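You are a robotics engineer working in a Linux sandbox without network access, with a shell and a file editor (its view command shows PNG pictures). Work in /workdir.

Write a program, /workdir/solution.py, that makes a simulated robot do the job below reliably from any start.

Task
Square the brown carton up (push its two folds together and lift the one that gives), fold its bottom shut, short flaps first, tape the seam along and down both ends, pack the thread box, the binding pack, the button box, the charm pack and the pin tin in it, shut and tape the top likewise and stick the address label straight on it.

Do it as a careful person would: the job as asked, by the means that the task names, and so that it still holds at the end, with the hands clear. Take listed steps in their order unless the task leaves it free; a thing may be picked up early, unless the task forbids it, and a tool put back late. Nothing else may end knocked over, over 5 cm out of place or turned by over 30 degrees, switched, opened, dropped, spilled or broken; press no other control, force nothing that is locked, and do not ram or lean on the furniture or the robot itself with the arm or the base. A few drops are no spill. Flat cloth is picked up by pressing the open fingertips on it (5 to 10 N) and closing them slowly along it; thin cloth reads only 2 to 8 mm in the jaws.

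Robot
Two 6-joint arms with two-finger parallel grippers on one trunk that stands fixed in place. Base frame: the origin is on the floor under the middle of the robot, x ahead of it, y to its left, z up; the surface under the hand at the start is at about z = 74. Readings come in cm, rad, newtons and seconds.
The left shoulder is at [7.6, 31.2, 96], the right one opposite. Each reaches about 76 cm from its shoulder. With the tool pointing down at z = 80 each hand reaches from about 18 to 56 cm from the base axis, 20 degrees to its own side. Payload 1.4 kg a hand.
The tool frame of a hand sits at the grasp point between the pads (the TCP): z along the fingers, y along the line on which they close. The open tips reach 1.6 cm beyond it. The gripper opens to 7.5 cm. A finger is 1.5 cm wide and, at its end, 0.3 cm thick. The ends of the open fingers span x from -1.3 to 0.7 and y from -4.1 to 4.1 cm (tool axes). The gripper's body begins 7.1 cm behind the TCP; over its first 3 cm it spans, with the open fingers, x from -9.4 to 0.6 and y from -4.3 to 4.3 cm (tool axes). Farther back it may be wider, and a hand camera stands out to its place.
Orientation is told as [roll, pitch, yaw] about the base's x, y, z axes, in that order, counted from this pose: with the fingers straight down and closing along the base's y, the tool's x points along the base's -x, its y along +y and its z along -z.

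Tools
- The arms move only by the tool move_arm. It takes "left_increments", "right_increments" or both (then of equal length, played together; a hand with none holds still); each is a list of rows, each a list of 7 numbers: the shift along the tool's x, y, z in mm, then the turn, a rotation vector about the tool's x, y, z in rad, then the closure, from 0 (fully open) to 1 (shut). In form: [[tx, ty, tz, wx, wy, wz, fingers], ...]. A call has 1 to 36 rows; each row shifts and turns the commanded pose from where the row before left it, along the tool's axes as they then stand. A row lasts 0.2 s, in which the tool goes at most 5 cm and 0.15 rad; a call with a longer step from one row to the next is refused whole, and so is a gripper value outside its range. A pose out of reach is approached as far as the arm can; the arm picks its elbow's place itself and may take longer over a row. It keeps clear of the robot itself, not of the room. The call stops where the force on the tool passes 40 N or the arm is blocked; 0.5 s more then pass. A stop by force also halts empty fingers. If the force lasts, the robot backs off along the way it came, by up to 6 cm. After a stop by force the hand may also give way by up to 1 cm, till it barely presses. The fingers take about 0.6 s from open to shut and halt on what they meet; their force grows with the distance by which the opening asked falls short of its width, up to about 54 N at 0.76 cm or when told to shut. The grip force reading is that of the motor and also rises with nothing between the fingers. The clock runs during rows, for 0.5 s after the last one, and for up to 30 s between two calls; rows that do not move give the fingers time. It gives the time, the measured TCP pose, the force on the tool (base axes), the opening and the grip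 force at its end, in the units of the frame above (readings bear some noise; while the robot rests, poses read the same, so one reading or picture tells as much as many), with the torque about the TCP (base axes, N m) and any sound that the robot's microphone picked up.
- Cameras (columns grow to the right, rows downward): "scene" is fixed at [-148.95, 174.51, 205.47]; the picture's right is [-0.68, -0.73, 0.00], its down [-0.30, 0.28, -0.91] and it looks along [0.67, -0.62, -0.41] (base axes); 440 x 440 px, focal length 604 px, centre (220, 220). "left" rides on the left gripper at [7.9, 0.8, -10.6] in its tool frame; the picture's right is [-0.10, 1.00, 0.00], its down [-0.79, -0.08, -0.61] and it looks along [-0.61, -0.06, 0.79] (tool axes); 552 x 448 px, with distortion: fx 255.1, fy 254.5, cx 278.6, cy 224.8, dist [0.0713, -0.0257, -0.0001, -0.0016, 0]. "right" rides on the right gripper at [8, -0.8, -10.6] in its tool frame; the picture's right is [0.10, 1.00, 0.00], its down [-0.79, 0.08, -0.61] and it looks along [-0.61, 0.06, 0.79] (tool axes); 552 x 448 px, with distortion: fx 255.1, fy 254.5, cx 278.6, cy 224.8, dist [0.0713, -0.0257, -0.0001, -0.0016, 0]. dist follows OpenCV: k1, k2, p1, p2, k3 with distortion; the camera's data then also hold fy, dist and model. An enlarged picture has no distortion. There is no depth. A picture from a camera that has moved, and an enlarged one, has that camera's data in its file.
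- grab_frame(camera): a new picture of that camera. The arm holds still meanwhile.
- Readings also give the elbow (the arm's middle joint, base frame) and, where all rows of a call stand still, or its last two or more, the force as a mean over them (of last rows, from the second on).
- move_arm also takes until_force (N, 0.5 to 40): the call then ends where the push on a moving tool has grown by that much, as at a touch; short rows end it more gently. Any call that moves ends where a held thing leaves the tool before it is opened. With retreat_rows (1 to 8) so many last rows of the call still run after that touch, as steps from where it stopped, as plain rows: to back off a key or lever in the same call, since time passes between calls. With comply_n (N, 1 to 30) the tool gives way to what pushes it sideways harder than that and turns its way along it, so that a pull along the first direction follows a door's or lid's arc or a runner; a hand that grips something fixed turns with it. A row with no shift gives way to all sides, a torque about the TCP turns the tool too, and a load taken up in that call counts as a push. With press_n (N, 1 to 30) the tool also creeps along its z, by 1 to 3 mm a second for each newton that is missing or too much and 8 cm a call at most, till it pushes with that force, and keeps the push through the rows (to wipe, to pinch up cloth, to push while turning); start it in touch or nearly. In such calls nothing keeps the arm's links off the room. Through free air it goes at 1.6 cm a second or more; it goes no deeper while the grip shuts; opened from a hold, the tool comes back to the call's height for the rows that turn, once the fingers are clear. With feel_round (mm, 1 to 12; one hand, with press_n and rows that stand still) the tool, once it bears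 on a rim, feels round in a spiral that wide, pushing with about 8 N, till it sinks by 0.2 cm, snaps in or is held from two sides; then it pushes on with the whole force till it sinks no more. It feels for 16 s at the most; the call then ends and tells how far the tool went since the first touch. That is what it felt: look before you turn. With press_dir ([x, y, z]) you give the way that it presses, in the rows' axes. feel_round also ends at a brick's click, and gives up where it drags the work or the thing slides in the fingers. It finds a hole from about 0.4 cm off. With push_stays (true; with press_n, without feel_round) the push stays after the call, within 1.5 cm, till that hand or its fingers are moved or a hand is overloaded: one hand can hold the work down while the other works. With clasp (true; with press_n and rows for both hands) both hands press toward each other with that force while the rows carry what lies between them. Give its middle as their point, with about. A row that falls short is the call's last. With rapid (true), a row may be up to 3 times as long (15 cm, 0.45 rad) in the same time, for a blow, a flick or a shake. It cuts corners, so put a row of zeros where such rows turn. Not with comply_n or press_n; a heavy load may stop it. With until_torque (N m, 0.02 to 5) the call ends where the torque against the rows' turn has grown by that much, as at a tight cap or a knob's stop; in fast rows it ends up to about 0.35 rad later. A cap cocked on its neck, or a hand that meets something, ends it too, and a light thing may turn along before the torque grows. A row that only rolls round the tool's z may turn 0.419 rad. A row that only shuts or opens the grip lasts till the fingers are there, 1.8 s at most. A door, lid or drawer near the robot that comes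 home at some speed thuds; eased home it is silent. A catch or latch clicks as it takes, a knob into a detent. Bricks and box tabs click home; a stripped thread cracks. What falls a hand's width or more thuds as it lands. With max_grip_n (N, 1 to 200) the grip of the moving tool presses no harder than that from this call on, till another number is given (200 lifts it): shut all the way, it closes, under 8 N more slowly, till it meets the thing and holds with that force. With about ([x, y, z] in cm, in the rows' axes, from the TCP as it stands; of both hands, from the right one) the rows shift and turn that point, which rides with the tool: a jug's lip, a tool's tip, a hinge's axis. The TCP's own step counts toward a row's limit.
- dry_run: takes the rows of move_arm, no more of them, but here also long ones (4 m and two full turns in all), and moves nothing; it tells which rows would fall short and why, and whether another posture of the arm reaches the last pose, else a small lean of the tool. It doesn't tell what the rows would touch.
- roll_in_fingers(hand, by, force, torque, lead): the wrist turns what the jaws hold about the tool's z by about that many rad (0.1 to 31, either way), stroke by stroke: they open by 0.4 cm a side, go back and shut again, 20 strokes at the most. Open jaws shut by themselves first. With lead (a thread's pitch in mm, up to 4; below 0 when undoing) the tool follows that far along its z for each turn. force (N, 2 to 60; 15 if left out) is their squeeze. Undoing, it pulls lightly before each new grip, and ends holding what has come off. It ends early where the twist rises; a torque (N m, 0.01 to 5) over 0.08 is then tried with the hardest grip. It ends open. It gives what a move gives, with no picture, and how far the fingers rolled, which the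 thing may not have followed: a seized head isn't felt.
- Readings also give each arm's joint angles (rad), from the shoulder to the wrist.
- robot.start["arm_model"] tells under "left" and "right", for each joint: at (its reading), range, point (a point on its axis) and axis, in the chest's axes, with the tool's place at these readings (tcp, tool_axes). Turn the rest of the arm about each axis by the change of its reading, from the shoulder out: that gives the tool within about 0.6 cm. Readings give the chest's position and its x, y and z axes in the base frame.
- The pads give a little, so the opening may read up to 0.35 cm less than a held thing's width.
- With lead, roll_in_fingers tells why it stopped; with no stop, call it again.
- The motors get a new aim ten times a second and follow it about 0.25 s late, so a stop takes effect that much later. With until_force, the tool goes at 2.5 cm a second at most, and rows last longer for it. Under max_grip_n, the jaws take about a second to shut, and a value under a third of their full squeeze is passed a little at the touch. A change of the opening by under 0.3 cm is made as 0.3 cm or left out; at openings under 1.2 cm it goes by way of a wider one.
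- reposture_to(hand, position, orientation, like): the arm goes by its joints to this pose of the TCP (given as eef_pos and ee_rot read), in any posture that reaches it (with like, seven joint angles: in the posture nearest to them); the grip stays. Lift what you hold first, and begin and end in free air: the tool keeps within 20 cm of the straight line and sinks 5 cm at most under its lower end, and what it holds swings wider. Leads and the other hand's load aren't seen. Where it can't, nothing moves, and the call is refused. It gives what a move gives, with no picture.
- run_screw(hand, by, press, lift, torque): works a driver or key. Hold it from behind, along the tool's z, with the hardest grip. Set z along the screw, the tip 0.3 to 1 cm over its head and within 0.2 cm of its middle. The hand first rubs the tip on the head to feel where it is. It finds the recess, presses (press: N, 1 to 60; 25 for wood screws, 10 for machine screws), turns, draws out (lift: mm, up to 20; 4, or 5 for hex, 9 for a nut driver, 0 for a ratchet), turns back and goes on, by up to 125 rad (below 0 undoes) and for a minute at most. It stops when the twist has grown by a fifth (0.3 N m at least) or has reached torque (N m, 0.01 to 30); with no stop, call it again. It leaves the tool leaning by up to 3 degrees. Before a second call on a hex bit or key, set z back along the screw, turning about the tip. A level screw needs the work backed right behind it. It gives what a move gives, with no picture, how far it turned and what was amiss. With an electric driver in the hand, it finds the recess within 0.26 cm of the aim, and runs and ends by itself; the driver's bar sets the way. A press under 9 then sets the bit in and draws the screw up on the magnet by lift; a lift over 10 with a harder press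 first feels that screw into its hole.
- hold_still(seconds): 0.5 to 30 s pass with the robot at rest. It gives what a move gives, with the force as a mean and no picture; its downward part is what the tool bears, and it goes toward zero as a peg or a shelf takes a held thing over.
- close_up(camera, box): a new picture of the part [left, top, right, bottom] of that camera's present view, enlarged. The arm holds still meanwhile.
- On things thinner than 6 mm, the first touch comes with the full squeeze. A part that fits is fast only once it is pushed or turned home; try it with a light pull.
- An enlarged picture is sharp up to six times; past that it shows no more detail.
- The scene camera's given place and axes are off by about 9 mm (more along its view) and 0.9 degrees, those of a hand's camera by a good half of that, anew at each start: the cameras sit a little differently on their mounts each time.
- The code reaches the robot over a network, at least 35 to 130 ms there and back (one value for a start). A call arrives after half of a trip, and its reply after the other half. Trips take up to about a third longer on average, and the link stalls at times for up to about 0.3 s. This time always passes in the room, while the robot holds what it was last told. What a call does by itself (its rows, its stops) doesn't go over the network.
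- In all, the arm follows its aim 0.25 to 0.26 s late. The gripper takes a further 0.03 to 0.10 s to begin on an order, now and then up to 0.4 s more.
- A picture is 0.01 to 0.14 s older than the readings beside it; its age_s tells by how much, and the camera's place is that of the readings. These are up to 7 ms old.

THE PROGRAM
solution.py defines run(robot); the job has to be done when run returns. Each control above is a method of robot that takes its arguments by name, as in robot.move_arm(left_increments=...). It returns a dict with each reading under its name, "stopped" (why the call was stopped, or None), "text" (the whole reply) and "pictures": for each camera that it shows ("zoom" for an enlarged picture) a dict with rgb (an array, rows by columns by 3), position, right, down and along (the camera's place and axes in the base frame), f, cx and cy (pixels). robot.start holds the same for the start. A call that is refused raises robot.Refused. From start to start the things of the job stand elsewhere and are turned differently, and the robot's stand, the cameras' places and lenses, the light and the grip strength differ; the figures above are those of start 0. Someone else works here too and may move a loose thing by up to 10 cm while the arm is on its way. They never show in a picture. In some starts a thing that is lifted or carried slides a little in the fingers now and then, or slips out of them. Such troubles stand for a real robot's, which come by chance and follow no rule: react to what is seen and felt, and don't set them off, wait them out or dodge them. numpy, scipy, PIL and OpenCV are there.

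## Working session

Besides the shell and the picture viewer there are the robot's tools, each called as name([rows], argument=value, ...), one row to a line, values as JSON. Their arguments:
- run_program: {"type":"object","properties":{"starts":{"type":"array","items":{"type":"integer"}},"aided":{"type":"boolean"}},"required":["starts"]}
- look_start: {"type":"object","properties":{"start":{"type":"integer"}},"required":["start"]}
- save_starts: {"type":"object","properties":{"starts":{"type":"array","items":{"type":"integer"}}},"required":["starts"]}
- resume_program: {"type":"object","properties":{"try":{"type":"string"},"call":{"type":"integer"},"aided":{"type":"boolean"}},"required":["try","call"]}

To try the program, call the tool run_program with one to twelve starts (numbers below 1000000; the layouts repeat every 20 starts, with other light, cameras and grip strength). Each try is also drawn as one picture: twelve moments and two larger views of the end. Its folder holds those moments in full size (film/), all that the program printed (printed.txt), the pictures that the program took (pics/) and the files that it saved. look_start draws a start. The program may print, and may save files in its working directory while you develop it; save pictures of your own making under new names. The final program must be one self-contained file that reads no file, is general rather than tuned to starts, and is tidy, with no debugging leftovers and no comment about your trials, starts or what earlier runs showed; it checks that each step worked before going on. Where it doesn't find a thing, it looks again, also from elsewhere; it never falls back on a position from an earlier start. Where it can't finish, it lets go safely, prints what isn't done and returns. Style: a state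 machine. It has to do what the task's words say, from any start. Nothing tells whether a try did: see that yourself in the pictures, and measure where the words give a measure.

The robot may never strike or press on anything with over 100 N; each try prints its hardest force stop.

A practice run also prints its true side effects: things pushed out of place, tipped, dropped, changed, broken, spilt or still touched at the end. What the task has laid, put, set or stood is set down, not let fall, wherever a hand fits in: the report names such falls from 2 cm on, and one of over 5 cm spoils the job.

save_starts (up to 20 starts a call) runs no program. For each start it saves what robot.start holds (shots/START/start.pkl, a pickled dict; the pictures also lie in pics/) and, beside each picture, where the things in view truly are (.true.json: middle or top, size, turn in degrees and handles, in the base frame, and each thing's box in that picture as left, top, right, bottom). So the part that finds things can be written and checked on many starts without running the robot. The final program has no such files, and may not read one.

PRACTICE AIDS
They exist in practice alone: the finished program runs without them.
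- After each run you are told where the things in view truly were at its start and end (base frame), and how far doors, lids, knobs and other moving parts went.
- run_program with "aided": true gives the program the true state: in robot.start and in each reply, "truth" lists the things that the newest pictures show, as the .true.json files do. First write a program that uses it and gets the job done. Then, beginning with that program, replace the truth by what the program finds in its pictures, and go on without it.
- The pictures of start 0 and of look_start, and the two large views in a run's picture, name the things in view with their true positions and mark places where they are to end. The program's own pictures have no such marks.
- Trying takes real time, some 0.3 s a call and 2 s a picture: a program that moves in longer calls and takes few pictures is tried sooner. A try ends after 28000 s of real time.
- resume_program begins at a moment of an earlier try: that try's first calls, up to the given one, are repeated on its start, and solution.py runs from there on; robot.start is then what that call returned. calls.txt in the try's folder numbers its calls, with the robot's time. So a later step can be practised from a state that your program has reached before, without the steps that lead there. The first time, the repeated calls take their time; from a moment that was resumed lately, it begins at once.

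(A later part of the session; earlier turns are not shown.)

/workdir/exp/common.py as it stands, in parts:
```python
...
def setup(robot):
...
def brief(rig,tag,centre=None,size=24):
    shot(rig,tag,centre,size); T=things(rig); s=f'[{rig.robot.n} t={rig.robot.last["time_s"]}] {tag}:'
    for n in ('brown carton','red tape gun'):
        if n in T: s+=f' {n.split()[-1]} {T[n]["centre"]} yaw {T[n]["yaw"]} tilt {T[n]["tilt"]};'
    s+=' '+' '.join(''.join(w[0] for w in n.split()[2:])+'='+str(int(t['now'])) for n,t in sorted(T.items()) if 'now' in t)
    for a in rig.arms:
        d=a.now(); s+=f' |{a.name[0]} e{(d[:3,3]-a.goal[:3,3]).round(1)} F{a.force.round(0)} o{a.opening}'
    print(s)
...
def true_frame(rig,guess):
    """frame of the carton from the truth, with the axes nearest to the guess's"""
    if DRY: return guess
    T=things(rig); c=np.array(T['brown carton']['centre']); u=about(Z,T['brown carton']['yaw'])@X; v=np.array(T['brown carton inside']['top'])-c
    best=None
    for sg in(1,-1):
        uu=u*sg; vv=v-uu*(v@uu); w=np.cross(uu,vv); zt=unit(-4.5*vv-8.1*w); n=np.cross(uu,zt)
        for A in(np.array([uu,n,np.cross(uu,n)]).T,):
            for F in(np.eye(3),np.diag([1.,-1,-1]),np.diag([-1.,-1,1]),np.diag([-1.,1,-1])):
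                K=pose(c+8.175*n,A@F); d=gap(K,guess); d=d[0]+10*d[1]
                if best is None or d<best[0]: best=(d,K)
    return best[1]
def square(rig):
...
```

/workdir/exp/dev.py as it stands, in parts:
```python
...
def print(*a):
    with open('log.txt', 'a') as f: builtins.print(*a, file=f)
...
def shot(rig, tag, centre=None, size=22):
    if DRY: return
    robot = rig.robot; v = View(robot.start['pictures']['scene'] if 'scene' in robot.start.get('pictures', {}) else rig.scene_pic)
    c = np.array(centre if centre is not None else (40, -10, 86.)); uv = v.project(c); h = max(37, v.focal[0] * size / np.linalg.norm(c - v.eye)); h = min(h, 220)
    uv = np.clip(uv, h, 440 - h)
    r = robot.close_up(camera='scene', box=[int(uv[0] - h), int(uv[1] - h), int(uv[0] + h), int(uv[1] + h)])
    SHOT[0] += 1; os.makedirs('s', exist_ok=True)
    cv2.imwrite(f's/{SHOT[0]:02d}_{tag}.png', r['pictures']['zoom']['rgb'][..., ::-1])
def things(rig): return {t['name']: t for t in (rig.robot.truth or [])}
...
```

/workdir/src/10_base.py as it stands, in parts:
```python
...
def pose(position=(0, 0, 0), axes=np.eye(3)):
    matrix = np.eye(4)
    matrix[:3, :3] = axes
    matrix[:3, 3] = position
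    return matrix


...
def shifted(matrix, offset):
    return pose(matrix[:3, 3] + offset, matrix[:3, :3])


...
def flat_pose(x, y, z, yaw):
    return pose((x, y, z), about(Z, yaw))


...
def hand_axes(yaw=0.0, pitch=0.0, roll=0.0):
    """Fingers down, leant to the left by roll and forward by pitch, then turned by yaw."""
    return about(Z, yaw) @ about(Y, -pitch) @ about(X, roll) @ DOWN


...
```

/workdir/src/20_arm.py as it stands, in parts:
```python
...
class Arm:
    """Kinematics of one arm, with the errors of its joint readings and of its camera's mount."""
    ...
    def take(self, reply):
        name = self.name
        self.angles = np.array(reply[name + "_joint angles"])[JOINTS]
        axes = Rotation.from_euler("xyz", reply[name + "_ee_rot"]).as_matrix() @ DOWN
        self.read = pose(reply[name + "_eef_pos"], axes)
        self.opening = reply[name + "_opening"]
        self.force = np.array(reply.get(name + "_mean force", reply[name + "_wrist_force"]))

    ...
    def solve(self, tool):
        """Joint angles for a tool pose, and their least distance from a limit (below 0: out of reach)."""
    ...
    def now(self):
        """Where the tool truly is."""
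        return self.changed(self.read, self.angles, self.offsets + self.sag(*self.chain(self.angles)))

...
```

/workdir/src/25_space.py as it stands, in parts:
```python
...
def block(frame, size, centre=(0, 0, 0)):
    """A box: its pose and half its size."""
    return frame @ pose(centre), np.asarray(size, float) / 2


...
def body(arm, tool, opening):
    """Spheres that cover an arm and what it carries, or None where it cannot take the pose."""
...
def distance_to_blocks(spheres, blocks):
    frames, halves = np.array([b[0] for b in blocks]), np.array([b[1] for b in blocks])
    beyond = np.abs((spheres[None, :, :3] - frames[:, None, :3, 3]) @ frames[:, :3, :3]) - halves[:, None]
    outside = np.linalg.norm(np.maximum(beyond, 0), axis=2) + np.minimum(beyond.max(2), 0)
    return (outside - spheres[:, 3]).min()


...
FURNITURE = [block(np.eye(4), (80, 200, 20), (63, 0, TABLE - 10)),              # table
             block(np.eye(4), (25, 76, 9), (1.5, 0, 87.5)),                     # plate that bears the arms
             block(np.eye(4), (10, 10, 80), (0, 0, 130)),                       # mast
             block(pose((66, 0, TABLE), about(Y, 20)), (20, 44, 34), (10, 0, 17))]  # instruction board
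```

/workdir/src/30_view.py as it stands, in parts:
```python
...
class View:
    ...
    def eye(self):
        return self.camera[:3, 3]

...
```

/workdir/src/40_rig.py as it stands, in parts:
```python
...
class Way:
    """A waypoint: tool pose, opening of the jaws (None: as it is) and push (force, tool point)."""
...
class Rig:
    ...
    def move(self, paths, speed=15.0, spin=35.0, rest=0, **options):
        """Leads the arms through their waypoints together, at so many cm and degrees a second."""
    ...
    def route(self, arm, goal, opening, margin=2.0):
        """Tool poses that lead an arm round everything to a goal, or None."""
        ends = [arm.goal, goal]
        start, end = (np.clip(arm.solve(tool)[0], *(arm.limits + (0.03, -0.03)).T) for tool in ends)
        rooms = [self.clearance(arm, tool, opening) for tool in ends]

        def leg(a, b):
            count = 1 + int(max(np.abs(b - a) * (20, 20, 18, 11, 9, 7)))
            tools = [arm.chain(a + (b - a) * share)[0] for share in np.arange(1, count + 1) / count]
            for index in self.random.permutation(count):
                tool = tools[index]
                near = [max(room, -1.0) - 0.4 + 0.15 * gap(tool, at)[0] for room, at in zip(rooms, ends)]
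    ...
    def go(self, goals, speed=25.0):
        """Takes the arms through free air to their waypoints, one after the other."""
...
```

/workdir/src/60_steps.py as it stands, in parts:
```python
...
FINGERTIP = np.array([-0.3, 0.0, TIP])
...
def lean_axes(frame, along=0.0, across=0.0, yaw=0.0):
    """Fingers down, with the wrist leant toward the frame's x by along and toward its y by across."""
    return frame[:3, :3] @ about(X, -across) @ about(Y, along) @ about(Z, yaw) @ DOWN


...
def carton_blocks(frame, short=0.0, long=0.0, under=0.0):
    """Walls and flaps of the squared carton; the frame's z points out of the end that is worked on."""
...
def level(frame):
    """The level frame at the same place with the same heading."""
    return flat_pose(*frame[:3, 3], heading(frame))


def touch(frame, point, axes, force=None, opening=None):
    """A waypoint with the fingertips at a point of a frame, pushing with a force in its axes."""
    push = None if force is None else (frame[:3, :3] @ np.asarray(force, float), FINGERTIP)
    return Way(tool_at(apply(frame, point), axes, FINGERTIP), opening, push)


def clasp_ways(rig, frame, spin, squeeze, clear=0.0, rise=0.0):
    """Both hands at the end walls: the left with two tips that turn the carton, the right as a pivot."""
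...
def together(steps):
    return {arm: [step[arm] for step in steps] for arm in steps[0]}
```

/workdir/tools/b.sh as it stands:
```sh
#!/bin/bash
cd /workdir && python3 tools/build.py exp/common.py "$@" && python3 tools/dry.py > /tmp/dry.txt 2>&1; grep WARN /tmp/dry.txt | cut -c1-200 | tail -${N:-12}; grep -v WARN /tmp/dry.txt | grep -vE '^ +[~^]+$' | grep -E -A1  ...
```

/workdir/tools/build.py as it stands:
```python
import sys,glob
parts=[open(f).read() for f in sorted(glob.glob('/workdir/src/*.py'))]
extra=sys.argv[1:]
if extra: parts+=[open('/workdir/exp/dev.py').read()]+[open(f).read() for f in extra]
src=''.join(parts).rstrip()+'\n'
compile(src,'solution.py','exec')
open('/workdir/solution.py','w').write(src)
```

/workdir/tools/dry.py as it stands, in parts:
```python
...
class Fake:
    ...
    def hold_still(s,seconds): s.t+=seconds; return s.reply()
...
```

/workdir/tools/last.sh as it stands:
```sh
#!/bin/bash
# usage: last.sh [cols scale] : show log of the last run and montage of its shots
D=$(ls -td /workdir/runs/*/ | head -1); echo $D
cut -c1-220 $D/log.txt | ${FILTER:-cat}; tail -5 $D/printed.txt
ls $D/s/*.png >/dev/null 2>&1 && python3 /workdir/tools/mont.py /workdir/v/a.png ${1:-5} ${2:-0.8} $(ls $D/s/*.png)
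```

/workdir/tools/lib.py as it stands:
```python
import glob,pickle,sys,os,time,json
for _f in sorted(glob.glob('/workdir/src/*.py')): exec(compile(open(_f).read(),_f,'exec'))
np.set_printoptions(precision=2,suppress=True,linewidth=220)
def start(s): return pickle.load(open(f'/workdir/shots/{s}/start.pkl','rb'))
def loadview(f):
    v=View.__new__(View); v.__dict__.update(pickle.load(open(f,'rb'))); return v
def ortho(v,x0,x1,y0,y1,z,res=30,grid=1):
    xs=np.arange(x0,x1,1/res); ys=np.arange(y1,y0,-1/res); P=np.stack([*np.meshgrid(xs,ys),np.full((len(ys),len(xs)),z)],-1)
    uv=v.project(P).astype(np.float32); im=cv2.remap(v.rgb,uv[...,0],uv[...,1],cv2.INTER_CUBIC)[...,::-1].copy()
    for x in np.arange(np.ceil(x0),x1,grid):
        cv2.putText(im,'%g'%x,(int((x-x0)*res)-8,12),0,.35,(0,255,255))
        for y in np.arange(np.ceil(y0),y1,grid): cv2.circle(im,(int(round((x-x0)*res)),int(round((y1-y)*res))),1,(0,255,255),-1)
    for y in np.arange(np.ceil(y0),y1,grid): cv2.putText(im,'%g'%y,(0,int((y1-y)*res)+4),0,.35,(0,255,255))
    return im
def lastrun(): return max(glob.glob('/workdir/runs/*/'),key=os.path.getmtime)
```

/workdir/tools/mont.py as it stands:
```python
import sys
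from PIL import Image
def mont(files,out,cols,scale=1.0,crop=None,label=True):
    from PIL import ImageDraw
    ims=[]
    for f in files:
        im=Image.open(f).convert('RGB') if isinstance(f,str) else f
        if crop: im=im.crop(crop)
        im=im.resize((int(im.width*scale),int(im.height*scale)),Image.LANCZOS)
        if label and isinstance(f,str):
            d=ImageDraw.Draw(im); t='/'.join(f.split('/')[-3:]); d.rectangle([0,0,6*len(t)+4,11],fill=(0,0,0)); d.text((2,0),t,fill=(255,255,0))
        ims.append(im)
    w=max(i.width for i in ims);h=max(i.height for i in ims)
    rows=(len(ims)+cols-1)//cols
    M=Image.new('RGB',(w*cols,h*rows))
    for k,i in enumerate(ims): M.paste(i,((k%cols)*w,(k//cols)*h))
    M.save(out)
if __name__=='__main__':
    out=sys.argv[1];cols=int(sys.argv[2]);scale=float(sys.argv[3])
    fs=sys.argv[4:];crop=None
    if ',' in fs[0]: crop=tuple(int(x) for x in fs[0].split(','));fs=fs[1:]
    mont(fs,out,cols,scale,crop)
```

```bash
cd /workdir && tools/last.sh 5 0.7
```

```text
/workdir/runs/013_start16/
cal [np.int64(7), np.int64(6)] [-0.    0.91 -7.12] [array([-0.12, -0.9 , -0.15, -1.84, -0.57, -4.6 ]), array([-0.69, -0.41, -0.83, -0.98, -2.84,  0.19])]
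[30 t=46.5] squared: carton [39.8, -7.9, 74.2] yaw -90.0 tilt 0; bbf=0 btf=0 bw=89 lw=90 rbf=0 rtf=0 rw=90 |l e[-0.1  0.1  0. ] F[-2.  1.  0.] o0.0 |r e[ 0.1  0.1 -0.4] F[3. 2. 1.] o0.0
[[-0.    0.   -1.   39.8 ]
 [ 1.    0.   -0.   -7.9 ]
 [ 0.   -1.   -0.   82.38]
 [ 0.    0.    0.    1.  ]]
[34 t=61.3] clasp: carton [39.8, -7.9, 74.2] yaw -90.0 tilt 0; bbf=0 bw=91 lbf=0 ltf=0 lw=88 rbf=0 rtf=0 rw=88 |l e[-0.5 -0.4  0.5] F[-1.  8.  1.] o6.49 |r e[-0.2  0.5  0.1] F[ 1. -6.  0.] o0.0
[36 t=64.0] mid: carton [39.1, -4.6, 74.2] yaw -78.0 tilt 0; bbf=0 btf=0 bw=97 lbf=0 lw=82 rbf=0 rtf=0 rw=82 |l e[ 0.2 -1.6  2.1] F[-2.  1. -1.] o6.49 |r e[-2.1  2.5  0.4] F[-3.  1. -2.] o0.0
[38 t=67.2] turned: carton [39.1, -4.6, 74.2] yaw -78.0 tilt 0; bbf=0 btf=0 bw=102 lbf=0 ltf=0 lw=77 rtf=0 rw=77 |l e[ 2.9 -0.9  4.1] F[0. 1. 2.] o6.46 |r e[-2.2  2.1  1.5] F[-3. -1.  2.] o0.0
[41 t=70.5] free: carton [39.1, -4.6, 74.2] yaw -78.0 tilt 0; bbf=0 btf=0 bw=96 lbf=0 ltf=0 lw=83 rtf=0 rw=83 |l e[ 3.7 -1.1  5.9] F[ 3. -2.  7.] o6.46 |r e[-0.1  0.2  0.2] F[-6.  2. -0.] o0.0
[[-0.21 -0.83  0.52 32.31]
 [ 0.98 -0.18  0.11 -6.04]
 [ 0.    0.53  0.85 78.52]
 [ 0.    0.    0.    1.  ]]
[45 t=86.5] ready: carton [36.8, -4.8, 74.2] yaw -68.0 tilt 0; bbf=0 bw=96 lbf=0 ltf=0 lw=83 rbf=0 rtf=0 rw=83 |l e[-0.2  0.  -0.3] F[ 1.  0. -1.] o0.0 |r e[-0.1 -0.1 -0.4] F[4. 1. 0.] o0.0
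[48 t=89.0] sh30: carton [36.9, -4.7, 74.2] yaw -69.0 tilt 0; btf=2 bw=95 lbf=0 ltf=6 lw=84 rbf=0 rtf=0 rw=84 |l e[-0.4  3.   0.7] F[-6. 12.  4.] o0.0 |r e[ 1.4 -5.   0.6] F[  4. -12.   5.] o0.0
[51 t=91.6] sh90: carton [36.8, -4.7, 74.2] yaw -69.0 tilt 0; btf=3 bw=104 lbf=0 ltf=6 lw=75 rbf=0 rtf=0 rw=75 |l e[2.3 4.2 4.3] F[ 0. 21. 16.] o0.0 |r e[ 5.5 -9.4  5. ] F[  6. -24.  18.] o0.0
[54 t=93.7] sh140: carton [28.7, 8.6, 74.2] yaw -74.0 tilt 0; btf=0 bw=166 ftf=0 ltf=0 lw=13 rbf=0 rtf=0 rw=13 |l e[ 0.1 -0.1  0.1] F[ 3. -1. -0.] o0.0 |r e[-0.   0.  -0.2] F[ 1.  1. -0.] o0.0
[57 t=99.8] off: carton [28.7, 8.6, 74.2] yaw -74.0 tilt 0; btf=0 bw=154 ftf=0 ltf=0 lw=25 rbf=0 rtf=0 rw=25 |l e[-0.4  0.  -0.3] F[-2. -0. -0.] o0.0 |r e[-0.   0.   0.2] F[-2.  1.  0.] o0.0
[[-0.28 -0.81  0.51 22.04]
 [ 0.96 -0.23  0.15  6.69]
 [ 0.    0.53  0.85 78.54]
 [ 0.    0.    0.    1.  ]]
```

View /workdir/v/a.png

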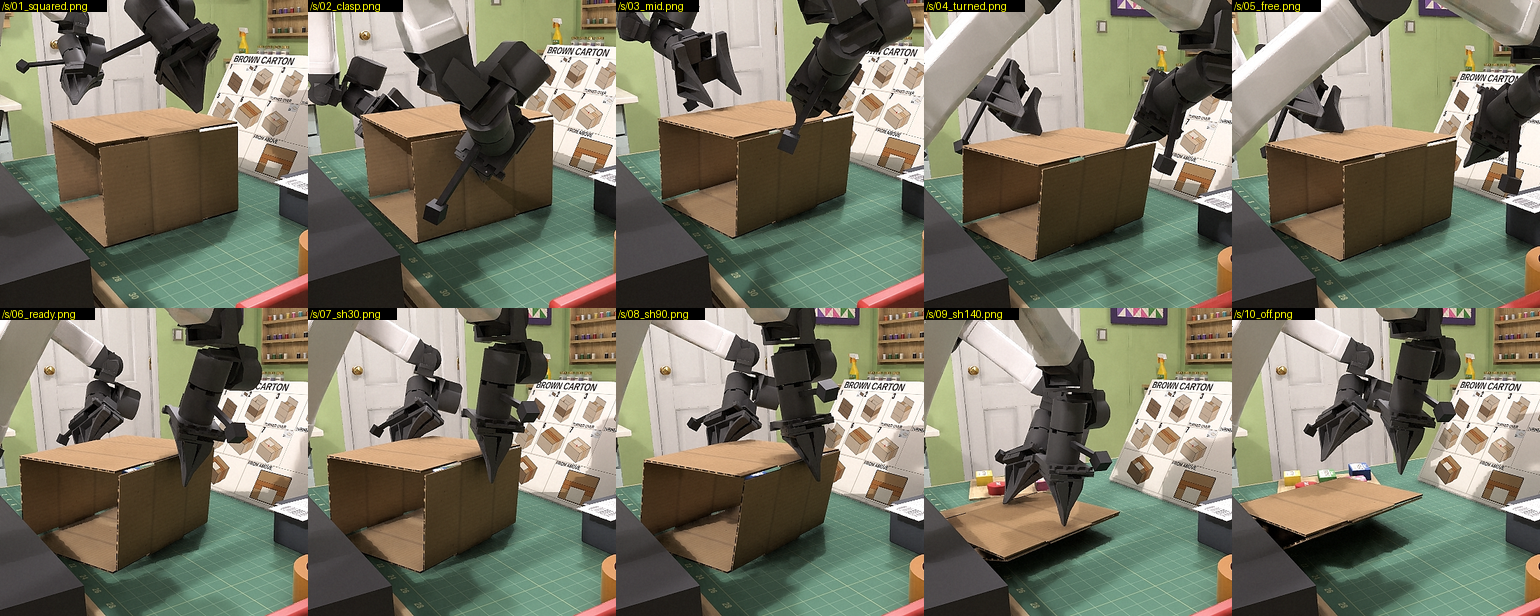

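```bash
cd /workdir && python3 - <<'EOF'
s=open('/workdir/exp/common.py').read()
s=s.replace("    for sg in(1,-1):\n","    for sg in(1,):\n")
open('/workdir/exp/common.py','w').write(s)
EOF
cat > exp/e9.py <<'EOF'
def run(robot):
    rig=setup(robot);L,R=rig.arms
    square(rig); brief(rig,'squared',(40,-10,84),28)
    K=true_frame(rig,pose((39.5,-8.5,82.4),np.array([Y,-Z,-X]).T)); a=level(K)
    rig.things['carton']=carton_blocks(K)
    rig.go(clasp_ways(rig,a,-45,0,2.5)); del rig.things['carton']
    for f in(7,14):
        rig.move(together([clasp_ways(rig,a,-45,0),clasp_ways(rig,a,-45,f)]),speed=5); brief(rig,'clasp',a[:3,3],24)
        for z in(1,2,4):
            rig.move(clasp_ways(rig,shifted(a,z*Z),-45,f),speed=4,rest=2); brief(rig,f'z{z}',a[:3,3],24)
        rig.move(clasp_ways(rig,a,-45,f),speed=4)
EOF
N=0 tools/b.sh exp/e9.py
```

```text
dry ok, t=68
```

run_program(starts=[19], aided=true)

```text
start 19: the program ran to its end; ended at 75 s after 50 calls; force stops 0; side effects: kit carton left is still touched; kit carton right is still touched; picture: runs/014_start19/film.png
truly, at the start (base frame, cm): brown carton middle [39.5, -8.5, 74.2], turned -90.0 degrees; thread box middle [56.0, 25.0, 76.1], turned -90.0 degrees; brown carton inside top [35.0, -8.5, 82.3], turned -90.0 degrees; binding pack middle [47.0, 25.0, 75.6], turned -90.0 degrees; button box middle [38.0, 26.0, 75.9], turned -90.0 degrees; charm pack middle [53.0, 14.3, 75.8], turned -90.0 degrees; pin tin middle [41.0, 14.5, 75.7], turned -90.0 degrees; address label middle [59.9, -31.0, 81.5], turned -90.0 degrees; order board middle [47.0, 20.5, 74.3], turned -90.0 degrees; brown carton left bottom flap middle [30.8, -5.0, 74.8], turned to 0.0 degrees (shut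 90.0, open 0.0); brown carton front bottom flap middle [30.4, -8.5, 74.2], turned to 0.0 degrees (shut 90.0, open 0.0); brown carton left wall middle [39.5, -5.0, 74.8], turned to 2.0 degrees (shut 90.0, open 0.0); brown carton back bottom flap middle [30.4, -24.5, 75.1], turned to 0.0 degrees (shut 90.0, open 0.0); brown carton back wall middle [39.5, -24.5, 75.1], turned to 178.0 degrees (shut 90.0, open 0.0); brown carton left top flap middle [48.2, -5.0, 74.8], turned to 0.0 degrees (shut 90.0, open 0.0); brown carton front top flap middle [48.6, -8.5, 74.2], turned to 0.0 degrees (shut 90.0, open 0.0)
truly, at the end (base frame, cm): brown carton middle [37.5, -4.9, 78.3], turned -80.0 degrees; thread box middle [56.0, 25.0, 76.1], turned -90.0 degrees; brown carton inside top [32.6, -2.8, 85.9], turned -80.0 degrees; binding pack middle [47.0, 25.0, 75.6], turned -90.0 degrees; button box middle [38.0, 26.0, 75.9], turned -90.0 degrees; charm pack middle [53.0, 14.3, 75.8], turned -90.0 degrees; pin tin middle [41.0, 14.5, 75.7], turned -90.0 degrees; address label middle [59.9, -31.0, 81.5], turned -90.0 degrees; brown carton right wall middle [39.9, -18.9, 89.8], turned to 44.1 degrees (shut 90.0, open 0.0); brown carton left wall middle [36.1, 2.6, 81.7], turned to 44.1 degrees (shut 90.0, open 0.0); brown carton right bottom flap middle [31.3, -20.4, 89.8], turned to 0.1 degrees (shut 90.0, open 0.0); brown carton left top flap middle [44.8, 4.1, 81.7], turned to -0.0 degrees (shut 90.0, open 0.0); brown carton back wall middle [38.6, -11.3, 93.1], turned to 135.9 degrees (shut 90.0, open 0.0); brown carton right top flap middle [48.6, -17.3, 89.7], turned to -0.0 degrees (shut 90.0, open 0.0); brown carton left bottom flap middle [27.5, 1.1, 81.7], turned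 to -0.0 degrees (shut 90.0, open 0.0); brown carton back bottom flap middle [29.6, -12.9, 93.1], turned to 0.0 degrees (shut 90.0, open 0.0)
truly, parts that move: brown carton left bottom flap turns from 90 (shut) to 0 (open) degrees: 0 at the start, 0 to 0 on the way, -0 at the end; brown carton front bottom flap turns from 90 (shut) to 0 (open) degrees: 0 at the start, 0 to 0.1 on the way, 0.1 at the end; brown carton left wall turns from 90 (shut) to 0 (open) degrees: 2 at the start, 2 to 135 on the way, 44.1 at the end; brown carton back bottom flap turns from 90 (shut) to 0 (open) degrees: 0 at the start, 0 to 0 on the way, 0 at the end; brown carton back wall turns from 90 (shut) to 0 (open) degrees: 178 at the start, 45 to 178 on the way, 135.9 at the end; brown carton left top flap turns from 90 (shut) to 0 (open) degrees: 0 at the start, 0 to 0 on the way, -0 at the end; brown carton front top flap turns from 90 (shut) to 0 (open) degrees: 0 at the start, 0 to 1.6 on the way, 0.9 at the end; brown carton back top flap turns from 90 (shut) to 0 (open) degrees: 0 at the start, 0 to 0 on the way, 0 at the end
```

```bash
cd /workdir && tools/last.sh 5 0.7
```

```text
/workdir/runs/014_start19/
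cal [np.int64(7), np.int64(6)] [ 0.   -3.55 -2.02] [array([-0.42, -1.14,  0.47, -0.38, -0.  ,  0.72]), array([-0.19, -0.58, -0.38, -0.32, -1.47,  0.36])]
[30 t=45.1] squared: carton [39.6, -7.7, 74.2] yaw -90.0 tilt 0; bbf=0 btf=0 bw=89 ltf=0 lw=90 rbf=0 rw=90 |l e[ 0.1 -0.1  0.4] F[-1. -1.  0.] o0.0 |r e[-0.1  0.1 -0.1] F[-4. -1. -1.] o0.0
[34 t=59.9] clasp: carton [39.6, -7.7, 74.2] yaw -90.0 tilt 0; bbf=0 bw=91 fbf=0 lbf=0 ltf=0 lw=88 rbf=0 rtf=0 |l e[-0.3 -0.5  0.5] F[ 0.  7. -0.] o6.53 |r e[-0.3  0.6  0.2] F[ 3. -8. -2.] o0.0
[36 t=61.3] z1: carton [39.4, -7.6, 74.6] yaw -90.0 tilt 2; bbf=0 bw=93 fbf=0 lbf=0 ltf=0 lw=86 rbf=0 rtf=0 |l e[-0.3 -0.5  0.2] F[ 0.  5. -2.] o6.53 |r e[-0.5  0.6 -0. ] F[ 1. -6. -2.] o0.0
[38 t=62.8] z2: carton [39.2, -7.3, 75.1] yaw -89.0 tilt 5; bbf=0 btf=0 bw=98 lbf=0 ltf=0 lw=82 rbf=0 rtf=0 |l e[-0.4 -0.5  0.1] F[ 0.  4. -2.] o6.53 |r e[-0.4  0.6 -0. ] F[-0. -5. -2.] o0.0
[40 t=64.5] z4: carton [38.6, -6.9, 76.3] yaw -87.0 tilt 10; bbf=0 btf=0 bw=105 lbf=0 ltf=0 lw=74 rbf=0 rtf=0 |l e[-0.9 -0.8  0. ] F[-0.  3. -2.] o6.53 |r e[-0.5  0.9  0.2] F[ 1. -4. -2.] o0.0
[43 t=68.7] clasp: carton [39.1, -7.2, 74.2] yaw -85.0 tilt 0; bbf=0 btf=0 bw=97 ftf=0 lbf=0 ltf=0 lw=83 rtf=0 |l e[-0.6 -1.1  1.1] F[-2. 13.  0.] o6.53 |r e[0.  0.4 0.4] F[  2. -14.  -0.] o0.0
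[45 t=70.2] z1: carton [38.6, -7.1, 74.6] yaw -85.0 tilt 2; bbf=0 btf=0 bw=98 ftf=0 lbf=0 ltf=0 lw=81 rtf=0 |l e[-0.7 -1.   0.4] F[ 0. 11. -3.] o6.53 |r e[-0.3  0.5  0.1] F[  0. -12.  -2.] o0.0
[47 t=71.6] z2: carton [38.5, -6.7, 75.3] yaw -84.0 tilt 5; bbf=0 btf=0 bw=103 ftf=1 lbf=0 ltf=0 lw=76 rtf=0 |l e[-1.1 -1.  -0. ] F[ 0. 11. -3.] o6.53 |r e[-0.1  0.6  0.4] F[  1. -11.  -1.] o0.0
[49 t=73.3] z4: carton [37.0, -4.5, 79.2] yaw -81.0 tilt 26; bbf=0 bw=138 ftf=0 lbf=0 ltf=0 lw=42 rbf=0 rtf=0 |l e[-2.5 -3.   1.3] F[-0.  3. -4.] o6.53 |r e[-1.7  3.3  1.6] F[ 1. -4. -1.] o0.0
```

View /workdir/v/a.png

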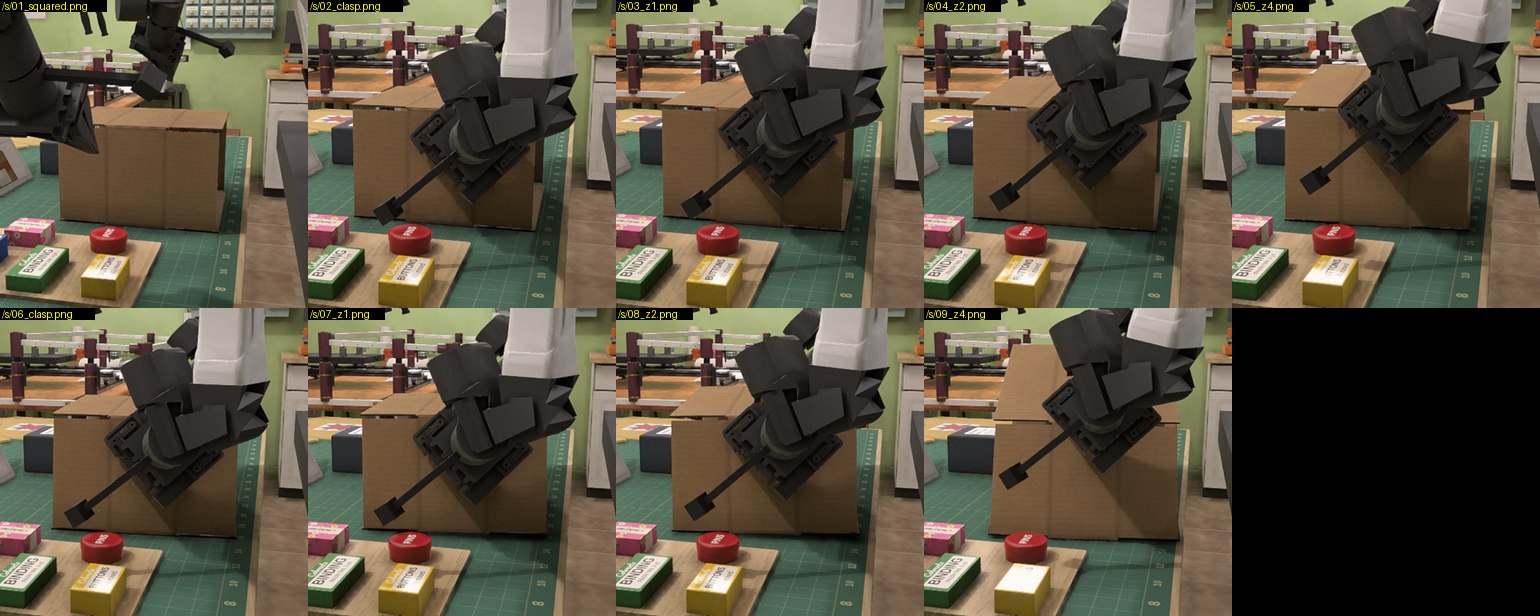

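```bash
cd /workdir && cat > exp/e10.py <<'EOF'
def run(robot):
    rig=setup(robot);L,R=rig.arms; I=np.eye(4)
    for name,(p,r,op) in dict(vert=(0,0,0),back25=(25,0,0),wedge20=(-18,0,0),side35=(0,35,0),open25=(25,0,6.5),openv=(0,0,6.5)).items():
        def at(dy,z,f): return {a:touch(I,(38.5,(-7 if a is L else -25)+dy*a.side,z+(74.95 if a is L else 75.25)),hand_axes(0,p,-r*a.side),(0,0,-f),op) for a in rig.arms}
        rig.move(at(0,2,0)); rig.move(together([at(0,0,0),at(0,0,15)]),speed=5); out=f'{name}: '
        for dy in(2,4,6,8):
            rig.move(at(dy,0,15),speed=3,rest=2); out+=' | '+' '.join(f'{a.force[1]:.0f}/{a.force[2]:.0f} e{(a.now()-a.goal)[1,3]:.1f}' for a in rig.arms)
        rig.take(rig.robot.hold_still(seconds=4)); out+=' |4s '+' '.join(f'{a.force[1]:.0f}/{a.force[2]:.0f} e{(a.now()-a.goal)[1,3]:.1f}' for a in rig.arms)
        print(out)
        rig.move({a:Way(a.now(),None,((0,0,-3),FINGERTIP)) for a in rig.arms}); rig.move({a:shifted(a.goal,2*Z) for a in rig.arms})
    brief(rig,'end',(40,-15,78),28)
EOF
N=0 tools/b.sh exp/e10.py
```

```text
    f=Fake(); G['run'](f); print('dry ok, t=%.0f'%f.t)
  File "solution.py", line 810, in run
    rig.move(at(0,2,0)); rig.move(together([at(0,0,0),at(0,0,15)]),speed=5); out=f'{name}: '
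--
Trouble: the left hand cannot reach [37.5 -4.7 77.6] [0.73 1.47 0.24 1.58 1.46 0.71]
```

run_program(starts=[19])

```text
start 19: the program crashed; ended at 54 s after 39 calls; force stops 0; side effects: none; picture: runs/015_start19/film.png
truly, at the start (base frame, cm): brown carton middle [39.5, -8.5, 74.2], turned -90.0 degrees; thread box middle [56.0, 25.0, 76.1], turned -90.0 degrees; brown carton inside top [35.0, -8.5, 82.3], turned -90.0 degrees; binding pack middle [47.0, 25.0, 75.6], turned -90.0 degrees; button box middle [38.0, 26.0, 75.9], turned -90.0 degrees; charm pack middle [53.0, 14.3, 75.8], turned -90.0 degrees; pin tin middle [41.0, 14.5, 75.7], turned -90.0 degrees; address label middle [59.9, -31.0, 81.5], turned -90.0 degrees; order board middle [47.0, 20.5, 74.3], turned -90.0 degrees; brown carton left bottom flap middle [30.8, -5.0, 74.8], turned to 0.0 degrees (shut 90.0, open 0.0); brown carton front bottom flap middle [30.4, -8.5, 74.2], turned to 0.0 degrees (shut 90.0, open 0.0); brown carton left wall middle [39.5, -5.0, 74.8], turned to 2.0 degrees (shut 90.0, open 0.0); brown carton back bottom flap middle [30.4, -24.5, 75.1], turned to 0.0 degrees (shut 90.0, open 0.0); brown carton back wall middle [39.5, -24.5, 75.1], turned to 178.0 degrees (shut 90.0, open 0.0); brown carton left top flap middle [48.2, -5.0, 74.8], turned to 0.0 degrees (shut 90.0, open 0.0); brown carton front top flap middle [48.6, -8.5, 74.2], turned to 0.0 degrees (shut 90.0, open 0.0)
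truly, at the end (base frame, cm): brown carton middle [39.5, -8.4, 74.2], turned -90.0 degrees; thread box middle [56.0, 25.0, 76.1], turned -90.0 degrees; brown carton inside top [35.1, -8.4, 82.3], turned -90.0 degrees; binding pack middle [47.0, 25.0, 75.6], turned -90.0 degrees; button box middle [38.0, 26.0, 75.9], turned -90.0 degrees; charm pack middle [53.0, 14.3, 75.8], turned -90.0 degrees; pin tin middle [41.0, 14.5, 75.7], turned -90.0 degrees; address label middle [59.9, -31.0, 81.5], turned -90.0 degrees; brown carton left wall middle [39.5, -4.9, 74.8], turned to 2.0 degrees (shut 90.0, open 0.0); brown carton back wall middle [39.5, -24.4, 75.1], turned to 178.0 degrees (shut 90.0, open 0.0); brown carton left bottom flap middle [30.8, -4.9, 74.8], turned to 0.0 degrees (shut 90.0, open 0.0); brown carton back bottom flap middle [30.3, -24.4, 75.1], turned to 0.0 degrees (shut 90.0, open 0.0); brown carton front bottom flap middle [30.4, -8.4, 74.2], turned to 0.1 degrees (shut 90.0, open 0.0); brown carton left top flap middle [48.3, -4.9, 74.8], turned to 0.0 degrees (shut 90.0, open 0.0); brown carton back top flap middle [48.6, -24.4, 75.1], turned to 0.0 degrees (shut 90.0, open 0.0); brown carton front top flap middle [48.6, -8.4, 74.2], turned to 0.0 degrees (shut 90.0, open 0.0)
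truly, parts that move: brown carton left bottom flap turns from 90 (shut) to 0 (open) degrees: 0 at the start, 0 to 0 on the way, 0 at the end; brown carton front bottom flap turns from 90 (shut) to 0 (open) degrees: 0 at the start, 0 to 0.1 on the way, 0.1 at the end; brown carton left wall turns from 90 (shut) to 0 (open) degrees: 2 at the start, 2 to 2 on the way, 2 at the end; brown carton back bottom flap turns from 90 (shut) to 0 (open) degrees: 0 at the start, 0 to 0 on the way, 0 at the end; brown carton back wall turns from 90 (shut) to 0 (open) degrees: 178 at the start, 178 to 178 on the way, 178 at the end; brown carton left top flap turns from 90 (shut) to 0 (open) degrees: 0 at the start, 0 to 0 on the way, 0 at the end; brown carton front top flap turns from 90 (shut) to 0 (open) degrees: 0 at the start, 0 to 0 on the way, 0 at the end; brown carton back top flap turns from 90 (shut) to 0 (open) degrees: 0 at the start, 0 to 0 on the way, 0 at the end
Traceback (most recent call last):
  File "solution.py", line 810, in run
    rig.move(at(0,2,0)); rig.move(together([at(0,0,0),at(0,0,15)]),speed=5); out=f'{name}: '
    ~~~~~~~~^^^^^^^^^^^
  File "solution.py", line 555, in move
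    plans = {arm: self.rows(arm, ways, counts) for arm, ways in paths.items()}
                  ~~~~~~~~~^^^^^^^^^^^^^^^^^^^
  File "solution.py", line 527, in rows
    raise Trouble("the %s hand cannot reach %s %s" % (arm.name, tool[:3, 3].round(1), arm.solve(aimed)[0].round(2)))
<run_path>.Trouble: the left hand cannot reach [38.5 -6.5 78.6] [0.74 1.47 0.24 1.57 1.41 0.71]
```

```bash
cd /workdir && tools/last.sh 5 0.7
```

```text
/workdir/runs/015_start19/
cal [np.int64(7), np.int64(6)] [0.   4.08 0.54] [array([-0.4 , -1.13,  0.46, -0.39,  0.01,  0.71]), array([-0.28, -0.65, -0.33, -0.29, -1.52,  0.35])]
vert:  | -3/16 e-1.7 4/15 e1.6 | -6/14 e-3.3 7/13 e3.4 | -9/12 e-5.1 7/13 e4.0 | -7/11 e-4.8 8/13 e4.1 |4s -7/12 e-4.8 8/14 e4.1
back25:  | -3/16 e-1.7 3/17 e1.5 | -6/13 e-3.5 7/15 e3.3 | -6/10 e-4.4 8/14 e4.2 | -6/11 e-4.3 8/15 e4.7 |4s -6/11 e-4.3 8/15 e4.6
    plans = {arm: self.rows(arm, ways, counts) for arm, ways in paths.items()}
                  ~~~~~~~~~^^^^^^^^^^^^^^^^^^^
  File "solution.py", line 527, in rows
    raise Trouble("the %s hand cannot reach %s %s" % (arm.name, tool[:3, 3].round(1), arm.solve(aimed)[0].round(2)))
<run_path>.Trouble: the left hand cannot reach [38.5 -6.5 78.6] [0.74 1.47 0.24 1.57 1.41 0.71]
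```

```bash
cd /workdir; cat > exp/e9.py <<'EOF'
def run(robot):
    rig=setup(robot);L,R=rig.arms
    square(rig); brief(rig,'squared',(40,-10,84),28)
    K=pose((39.5,-8.5,82.4),np.array([Y,-Z,-X]).T)
    for name,lp,rp in (('closed',(40,45,90,0),(-40,45,-90,0)),('open0',(65,0,180,6.5),(-40,45,-90,0)),('both90',(55,80,180,6.5),(-50,80,180,6.5)),('both45',(60,45,180,6.5),(-50,45,180,6.5))):
        K=true_frame(rig,K); a=level(K); a[2,3]=83; rig.things['carton']=carton_blocks(K)
        def at(f,clear=0,z=0): return {arm:touch(a,(arm.side*(12.1+clear),0,z),lean_axes(a,*p[:3]),(-arm.side*f,0,0),p[3]) for arm,p in((L,lp),(R,rp))}
        rig.go(at(0,2.5)); del rig.things['carton']
        rig.move(together([at(0),at(12)]),speed=5); brief(rig,name,a[:3,3],24)
        for z in(1.5,3):
            rig.move(at(12,0,z),speed=4,rest=2); brief(rig,f'z{z}',a[:3,3],24)
        rig.move(together([at(12),at(0),at(0,2.5)]),speed=4); shot(rig,'x',a[:3,3],24)
EOF
N=4 tools/b.sh exp/e9.py
```

```text
WARN [('run', 808), ('square', 795)] {'left items': -0.0}
WARN [('run', 808), ('square', 800)] {'left items': -0.0}
WARN [('run', 808), ('square', 801)] {'left items': -0.0}
    f=Fake(); G['run'](f); print('dry ok, t=%.0f'%f.t)
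  File "solution.py", line 813, in run
    rig.go(at(0,2.5)); del rig.things['carton']
--
Trouble: the left hand cannot reach [38.8 10.2 81.8] [ 0.5   0.51  2.79 -1.14  1.26 -2.12]
```

```bash
cd /workdir && sed -i "s/('both90',(55,80,180,6.5),(-50,80,180,6.5))/('both70',(55,65,180,6.5),(-50,65,180,6.5))/" exp/e9.py; N=1 tools/b.sh exp/e9.py
```

```text
WARN [('run', 808), ('square', 801)] {'left items': -0.0}
    f=Fake(); G['run'](f); print('dry ok, t=%.0f'%f.t)
  File "solution.py", line 813, in run
    rig.go(at(0,2.5)); del rig.things['carton']
--
Trouble: the left hand cannot reach [38.8 10.2 81.8] [ 0.5   0.51  2.79 -1.14  1.26 -2.12]
```

```bash
cd /workdir && sed -i "s/('closed',(40,45,90,0)/('closed',(40,45,-90,0)/" exp/e9.py; python3 - <<'EOF'
s=open('/workdir/src/40_rig.py').read()
s=s.replace('''        ends = [arm.goal, goal]
''','''        if arm.solve(goal)[1] < 0.02:
            return None
        ends = [arm.goal, goal]
''')
open('/workdir/src/40_rig.py','w').write(s)
EOF
N=1 tools/b.sh exp/e9.py
```

```text
WARN [('run', 810), ('square', 803)] {'left items': -0.0}
    f=Fake(); G['run'](f); print('dry ok, t=%.0f'%f.t)
  File "solution.py", line 815, in run
    rig.go(at(0,2.5)); del rig.things['carton']
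--
Trouble: no free way for the left hand
```

```bash
cd /workdir && cat >> tools/lib.py <<'EOF'
def probe(arm,tool,op=0,blocks=()):
    q,m=arm.solve(tool); S=body(arm,tool,op)
    return f'{arm.name[0]} q{q} m{m:.2f}'+('' if S is None else f' furn {distance_to_blocks(S,FURNITURE):.1f}'+''.join(f' {distance_to_blocks(S,b):.1f}' for b in blocks))
EOF
python3 - <<'EOF'
exec(open('/workdir/tools/lib.py').read())
L,R=Arm('left',start(16)),Arm('right',start(16)); a=flat_pose(39.5,-8.5,83,90); K=pose((39.5,-8.5,82.4),np.array([Y,-Z,-X]).T)
for arm,p in((L,(40,45,-90,0)),(L,(65,0,180,6.5)),(L,(55,65,180,6.5)),(L,(60,45,180,6.5)),(L,(60,20,180,6.5)),(R,(-50,65,180,6.5)),(R,(-50,45,180,6.5))):
    print(p,probe(arm,touch(a,(arm.side*14.6,0,0),lean_axes(a,*p[:3])).tool,p[3],[carton_blocks(K),[block(np.eye(4),(23,20,3.7),(47,21,75.85))]]))
EOF
```

```text
(40, 45, -90, 0) l q[ 0.43  0.29  2.52 -0.62  1.2   0.32] m0.53 furn 7.6 2.6 6.4
(65, 0, 180, 6.5) l q[ 0.26  0.47  2.17 -0.01  0.51 -1.  ] m0.47 furn 4.8 2.6 1.1
(55, 65, 180, 6.5) l q[ 0.49  0.71  2.77 -1.63  1.08 -1.34] m-0.10
(60, 45, 180, 6.5) l q[ 0.39  0.45  2.67 -1.05  0.84 -1.2 ] m0.38 furn 6.1 2.6 3.3
(60, 20, 180, 6.5) l q[ 0.33  0.35  2.41 -0.38  0.7  -1.07] m0.65 furn 6.5 2.6 2.8
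(-50, 65, 180, 6.5) r q[-0.36  0.67  2.56 -0.88  0.4   1.17] m0.36 furn 3.4 2.3 33.7
(-50, 45, 180, 6.5) r q[-0.34  0.54  2.4  -0.15  0.51  1.06] m0.47 furn 3.8 2.3 33.8
```

```bash
cd /workdir && sed -i "s/('both70',(55,65,180,6.5),(-50,65,180,6.5))/('both20',(60,20,180,6.5),(-50,30,180,6.5))/" exp/e9.py; N=0 tools/b.sh exp/e9.py
```

```text
dry ok, t=96
```

run_program(starts=[16], aided=true)

```text
start 16: the program ran to its end; ended at 109 s after 70 calls; force stops 0; side effects: none; picture: runs/016_start16/film.png
truly, at the start (base frame, cm): brown carton middle [39.5, -8.5, 74.2], turned -90.0 degrees; thread box middle [56.0, 25.0, 76.1], turned -90.0 degrees; brown carton inside top [35.0, -8.5, 82.3], turned -90.0 degrees; binding pack middle [47.0, 25.0, 75.6], turned -90.0 degrees; button box middle [38.0, 26.0, 75.9], turned -90.0 degrees; charm pack middle [53.0, 14.3, 75.8], turned -90.0 degrees; pin tin middle [41.0, 14.5, 75.7], turned -90.0 degrees; address label middle [59.9, -31.0, 81.5], turned -90.0 degrees; brown carton front bottom flap middle [30.4, -8.5, 74.2], turned to 0.0 degrees (shut 90.0, open 0.0); brown carton left bottom flap middle [30.8, -5.0, 74.8], turned to 0.0 degrees (shut 90.0, open 0.0); brown carton left wall middle [39.5, -5.0, 74.8], turned to 2.0 degrees (shut 90.0, open 0.0); brown carton back bottom flap middle [30.4, -24.5, 75.1], turned to 0.0 degrees (shut 90.0, open 0.0); order board middle [47.0, 20.5, 74.3], turned -90.0 degrees; brown carton back wall middle [39.5, -24.5, 75.1], turned to 178.0 degrees (shut 90.0, open 0.0); brown carton right bottom flap middle [30.8, -28.0, 74.5], turned to -0.0 degrees (shut 90.0, open 0.0); brown carton right wall middle [39.5, -28.0, 74.5], turned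 to 2.0 degrees (shut 90.0, open 0.0)
truly, at the end (base frame, cm): brown carton middle [40.3, -1.6, 74.2], turned -87.0 degrees; thread box middle [56.0, 25.0, 76.1], turned -90.0 degrees; brown carton inside top [35.9, -1.9, 82.3], turned -87.0 degrees; binding pack middle [47.0, 25.0, 75.6], turned -90.0 degrees; button box middle [38.0, 26.0, 75.9], turned -90.0 degrees; charm pack middle [53.0, 14.3, 75.8], turned -90.0 degrees; pin tin middle [41.0, 14.5, 75.7], turned -90.0 degrees; address label middle [59.9, -31.0, 81.5], turned -90.0 degrees; brown carton right wall middle [41.0, -13.2, 82.4], turned to 90.4 degrees (shut 90.0, open 0.0); brown carton left wall middle [39.7, 10.1, 82.4], turned to 90.4 degrees (shut 90.0, open 0.0); brown carton right bottom flap middle [32.3, -13.7, 82.4], turned to 0.3 degrees (shut 90.0, open 0.0); brown carton left bottom flap middle [30.9, 9.6, 82.4], turned to 0.0 degrees (shut 90.0, open 0.0); brown carton right top flap middle [49.7, -12.7, 82.4], turned to -0.0 degrees (shut 90.0, open 0.0); brown carton left top flap middle [48.4, 10.6, 82.4], turned to -0.0 degrees (shut 90.0, open 0.0); order board middle [47.0, 20.5, 74.3], turned -90.0 degrees; brown carton back wall middle [40.3, -1.5, 90.5], turned to 89.6 degrees (shut 90.0, open 0.0)
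truly, parts that move: brown carton front bottom flap turns from 90 (shut) to 0 (open) degrees: 0 at the start, 0 to 0.1 on the way, 0 at the end; brown carton left bottom flap turns from 90 (shut) to 0 (open) degrees: 0 at the start, 0 to 0 on the way, 0 at the end; brown carton left wall turns from 90 (shut) to 0 (open) degrees: 2 at the start, 2 to 94 on the way, 90.4 at the end; brown carton back bottom flap turns from 90 (shut) to 0 (open) degrees: 0 at the start, -0.3 to 0 on the way, -0.3 at the end; brown carton back wall turns from 90 (shut) to 0 (open) degrees: 178 at the start, 45 to 178 on the way, 89.6 at the end; brown carton right bottom flap turns from 90 (shut) to 0 (open) degrees: -0 at the start, -0 to 0.3 on the way, 0.3 at the end; brown carton right wall turns from 90 (shut) to 0 (open) degrees: 2 at the start, 2 to 135 on the way, 90.4 at the end; brown carton right top flap turns from 90 (shut) to 0 (open) degrees: -0 at the start, -0 to -0 on the way, -0 at the end
```

```bash
cd /workdir && FILTER="sed -E s/[bflr][bt]f=[-0-9]+.//g" tools/last.sh 6 0.55
```

```text
/workdir/runs/016_start16/
cal [np.int64(7), np.int64(6)] [-0.    3.43 -2.08] [array([-0.08, -0.97, -0.21, -1.77, -0.54, -4.64]), array([-0.75, -0.42, -0.7 , -1.13, -2.96,  0.17])]
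[30 t=46.0] squared: carton [39.6, -8.0, 74.2] yaw -90.0 tilt 0; bw=89 lw=90 rw=90 |l e[-0.1  0.1  0. ] F[-0.  0.  1.] o0.0 |r e[ 0.   0.1 -0.6] F[ 1.  1. -3.] o0.0
[34 t=58.0] closed: carton [39.6, -7.9, 74.2] yaw -90.0 tilt 0; bw=91 lw=88 rw=88 |l e[-0.4 -0.5  0.3] F[-1. 13. -1.] o0.0 |r e[-0.3  0.7  0.2] F[  0. -11.  -0.] o0.0
[36 t=59.5] z1.5: carton [39.2, -8.0, 75.3] yaw -90.0 tilt 1; bw=90 lw=89 rw=89 |l e[-0.5 -0.5 -0.1] F[-0. 11. -0.] o0.0 |r e[-0.7  0.7 -0. ] F[  1. -11.  -2.] o0.0
[38 t=61.2] z3: carton [39.2, -8.0, 76.8] yaw -90.0 tilt 1; bw=90 lw=89 rw=89 |l e[-0.5 -0.4 -0.1] F[-0. 10. -3.] o0.0 |r e[-0.7  0.7 -0. ] F[ -1. -10.  -1.] o0.0
[44 t=71.7] open0: carton [39.5, -7.8, 74.2] yaw -90.0 tilt 0; bw=92 lw=87 rw=87 |l e[-0.  -0.4  0.5] F[-1. 10.  1.] o6.49 |r e[-0.3  0.6  0.1] F[ -1. -10.   2.] o0.0
[46 t=73.2] z1.5: carton [39.1, -4.7, 75.3] yaw -91.0 tilt 5; bw=115 lw=64 rw=64 |l e[ 0.4 -1.2  1.9] F[0. 8. 2.] o6.49 |r e[-0.9  1.1  0.1] F[-0. -9. -1.] o0.0
[48 t=74.7] z3: carton [39.1, -4.0, 76.3] yaw -92.0 tilt 11; bw=122 lw=57 rw=57 |l e[ 0.1 -1.7  2.2] F[0. 6. 2.] o6.49 |r e[-1.1  1.7  0.4] F[-0. -7. -1.] o0.0
[54 t=89.3] both20: carton [40.0, -2.6, 78.3] yaw -86.0 tilt 21; bw=133 lw=46 rw=46 |l e[-1.2 -2.9  2.1] F[ 0.  1. -1.] o6.49 |r e[-1.   1.8  0.8] F[ 0. -2. -1.] o6.46
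[56 t=90.8] z1.5: carton [40.2, -2.1, 78.5] yaw -85.0 tilt 22; bw=134 lw=45 rw=45 |l e[-1.2 -3.2  2.5] F[ 0.  1. -1.] o6.49 |r e[-1.3  1.9  0.6] F[ 1. -2. -2.] o6.46
[58 t=92.3] z3: carton [40.0, -1.8, 78.7] yaw -86.0 tilt 23; bw=134 lw=46 rw=46 |l e[-1.3 -3.2  2.5] F[ 1.  1. -1.] o6.49 |r e[-1.6  2.   0.7] F[-0. -1. -2.] o6.46
[64 t=102.5] both45: carton [40.3, -1.6, 74.2] yaw -87.0 tilt 0; bw=89 lw=90 rw=90 |l e[-0.2 -0.2  0.1] F[-1. 13.  2.] o6.49 |r e[-0.1  0.3  0.1] F[ -1. -13.   2.] o6.46
[66 t=104.1] z1.5: carton [40.3, -1.6, 74.2] yaw -87.0 tilt 0; bw=89 lw=90 rw=90 |l e[-0.2 -0.2  0.1] F[-1. 11. -2.] o6.49 |r e[-0.1  0.3  0.1] F[  1. -11.  -1.] o6.46
[68 t=105.6] z3: carton [40.3, -1.6, 74.2] yaw -87.0 tilt 0; bw=89 lw=90 rw=90 |l e[-0.2 -0.2  0.2] F[-1. 10. -2.] o6.49 |r e[-0.3  0.3 -0. ] F[  1. -10.  -2.] o6.46
```

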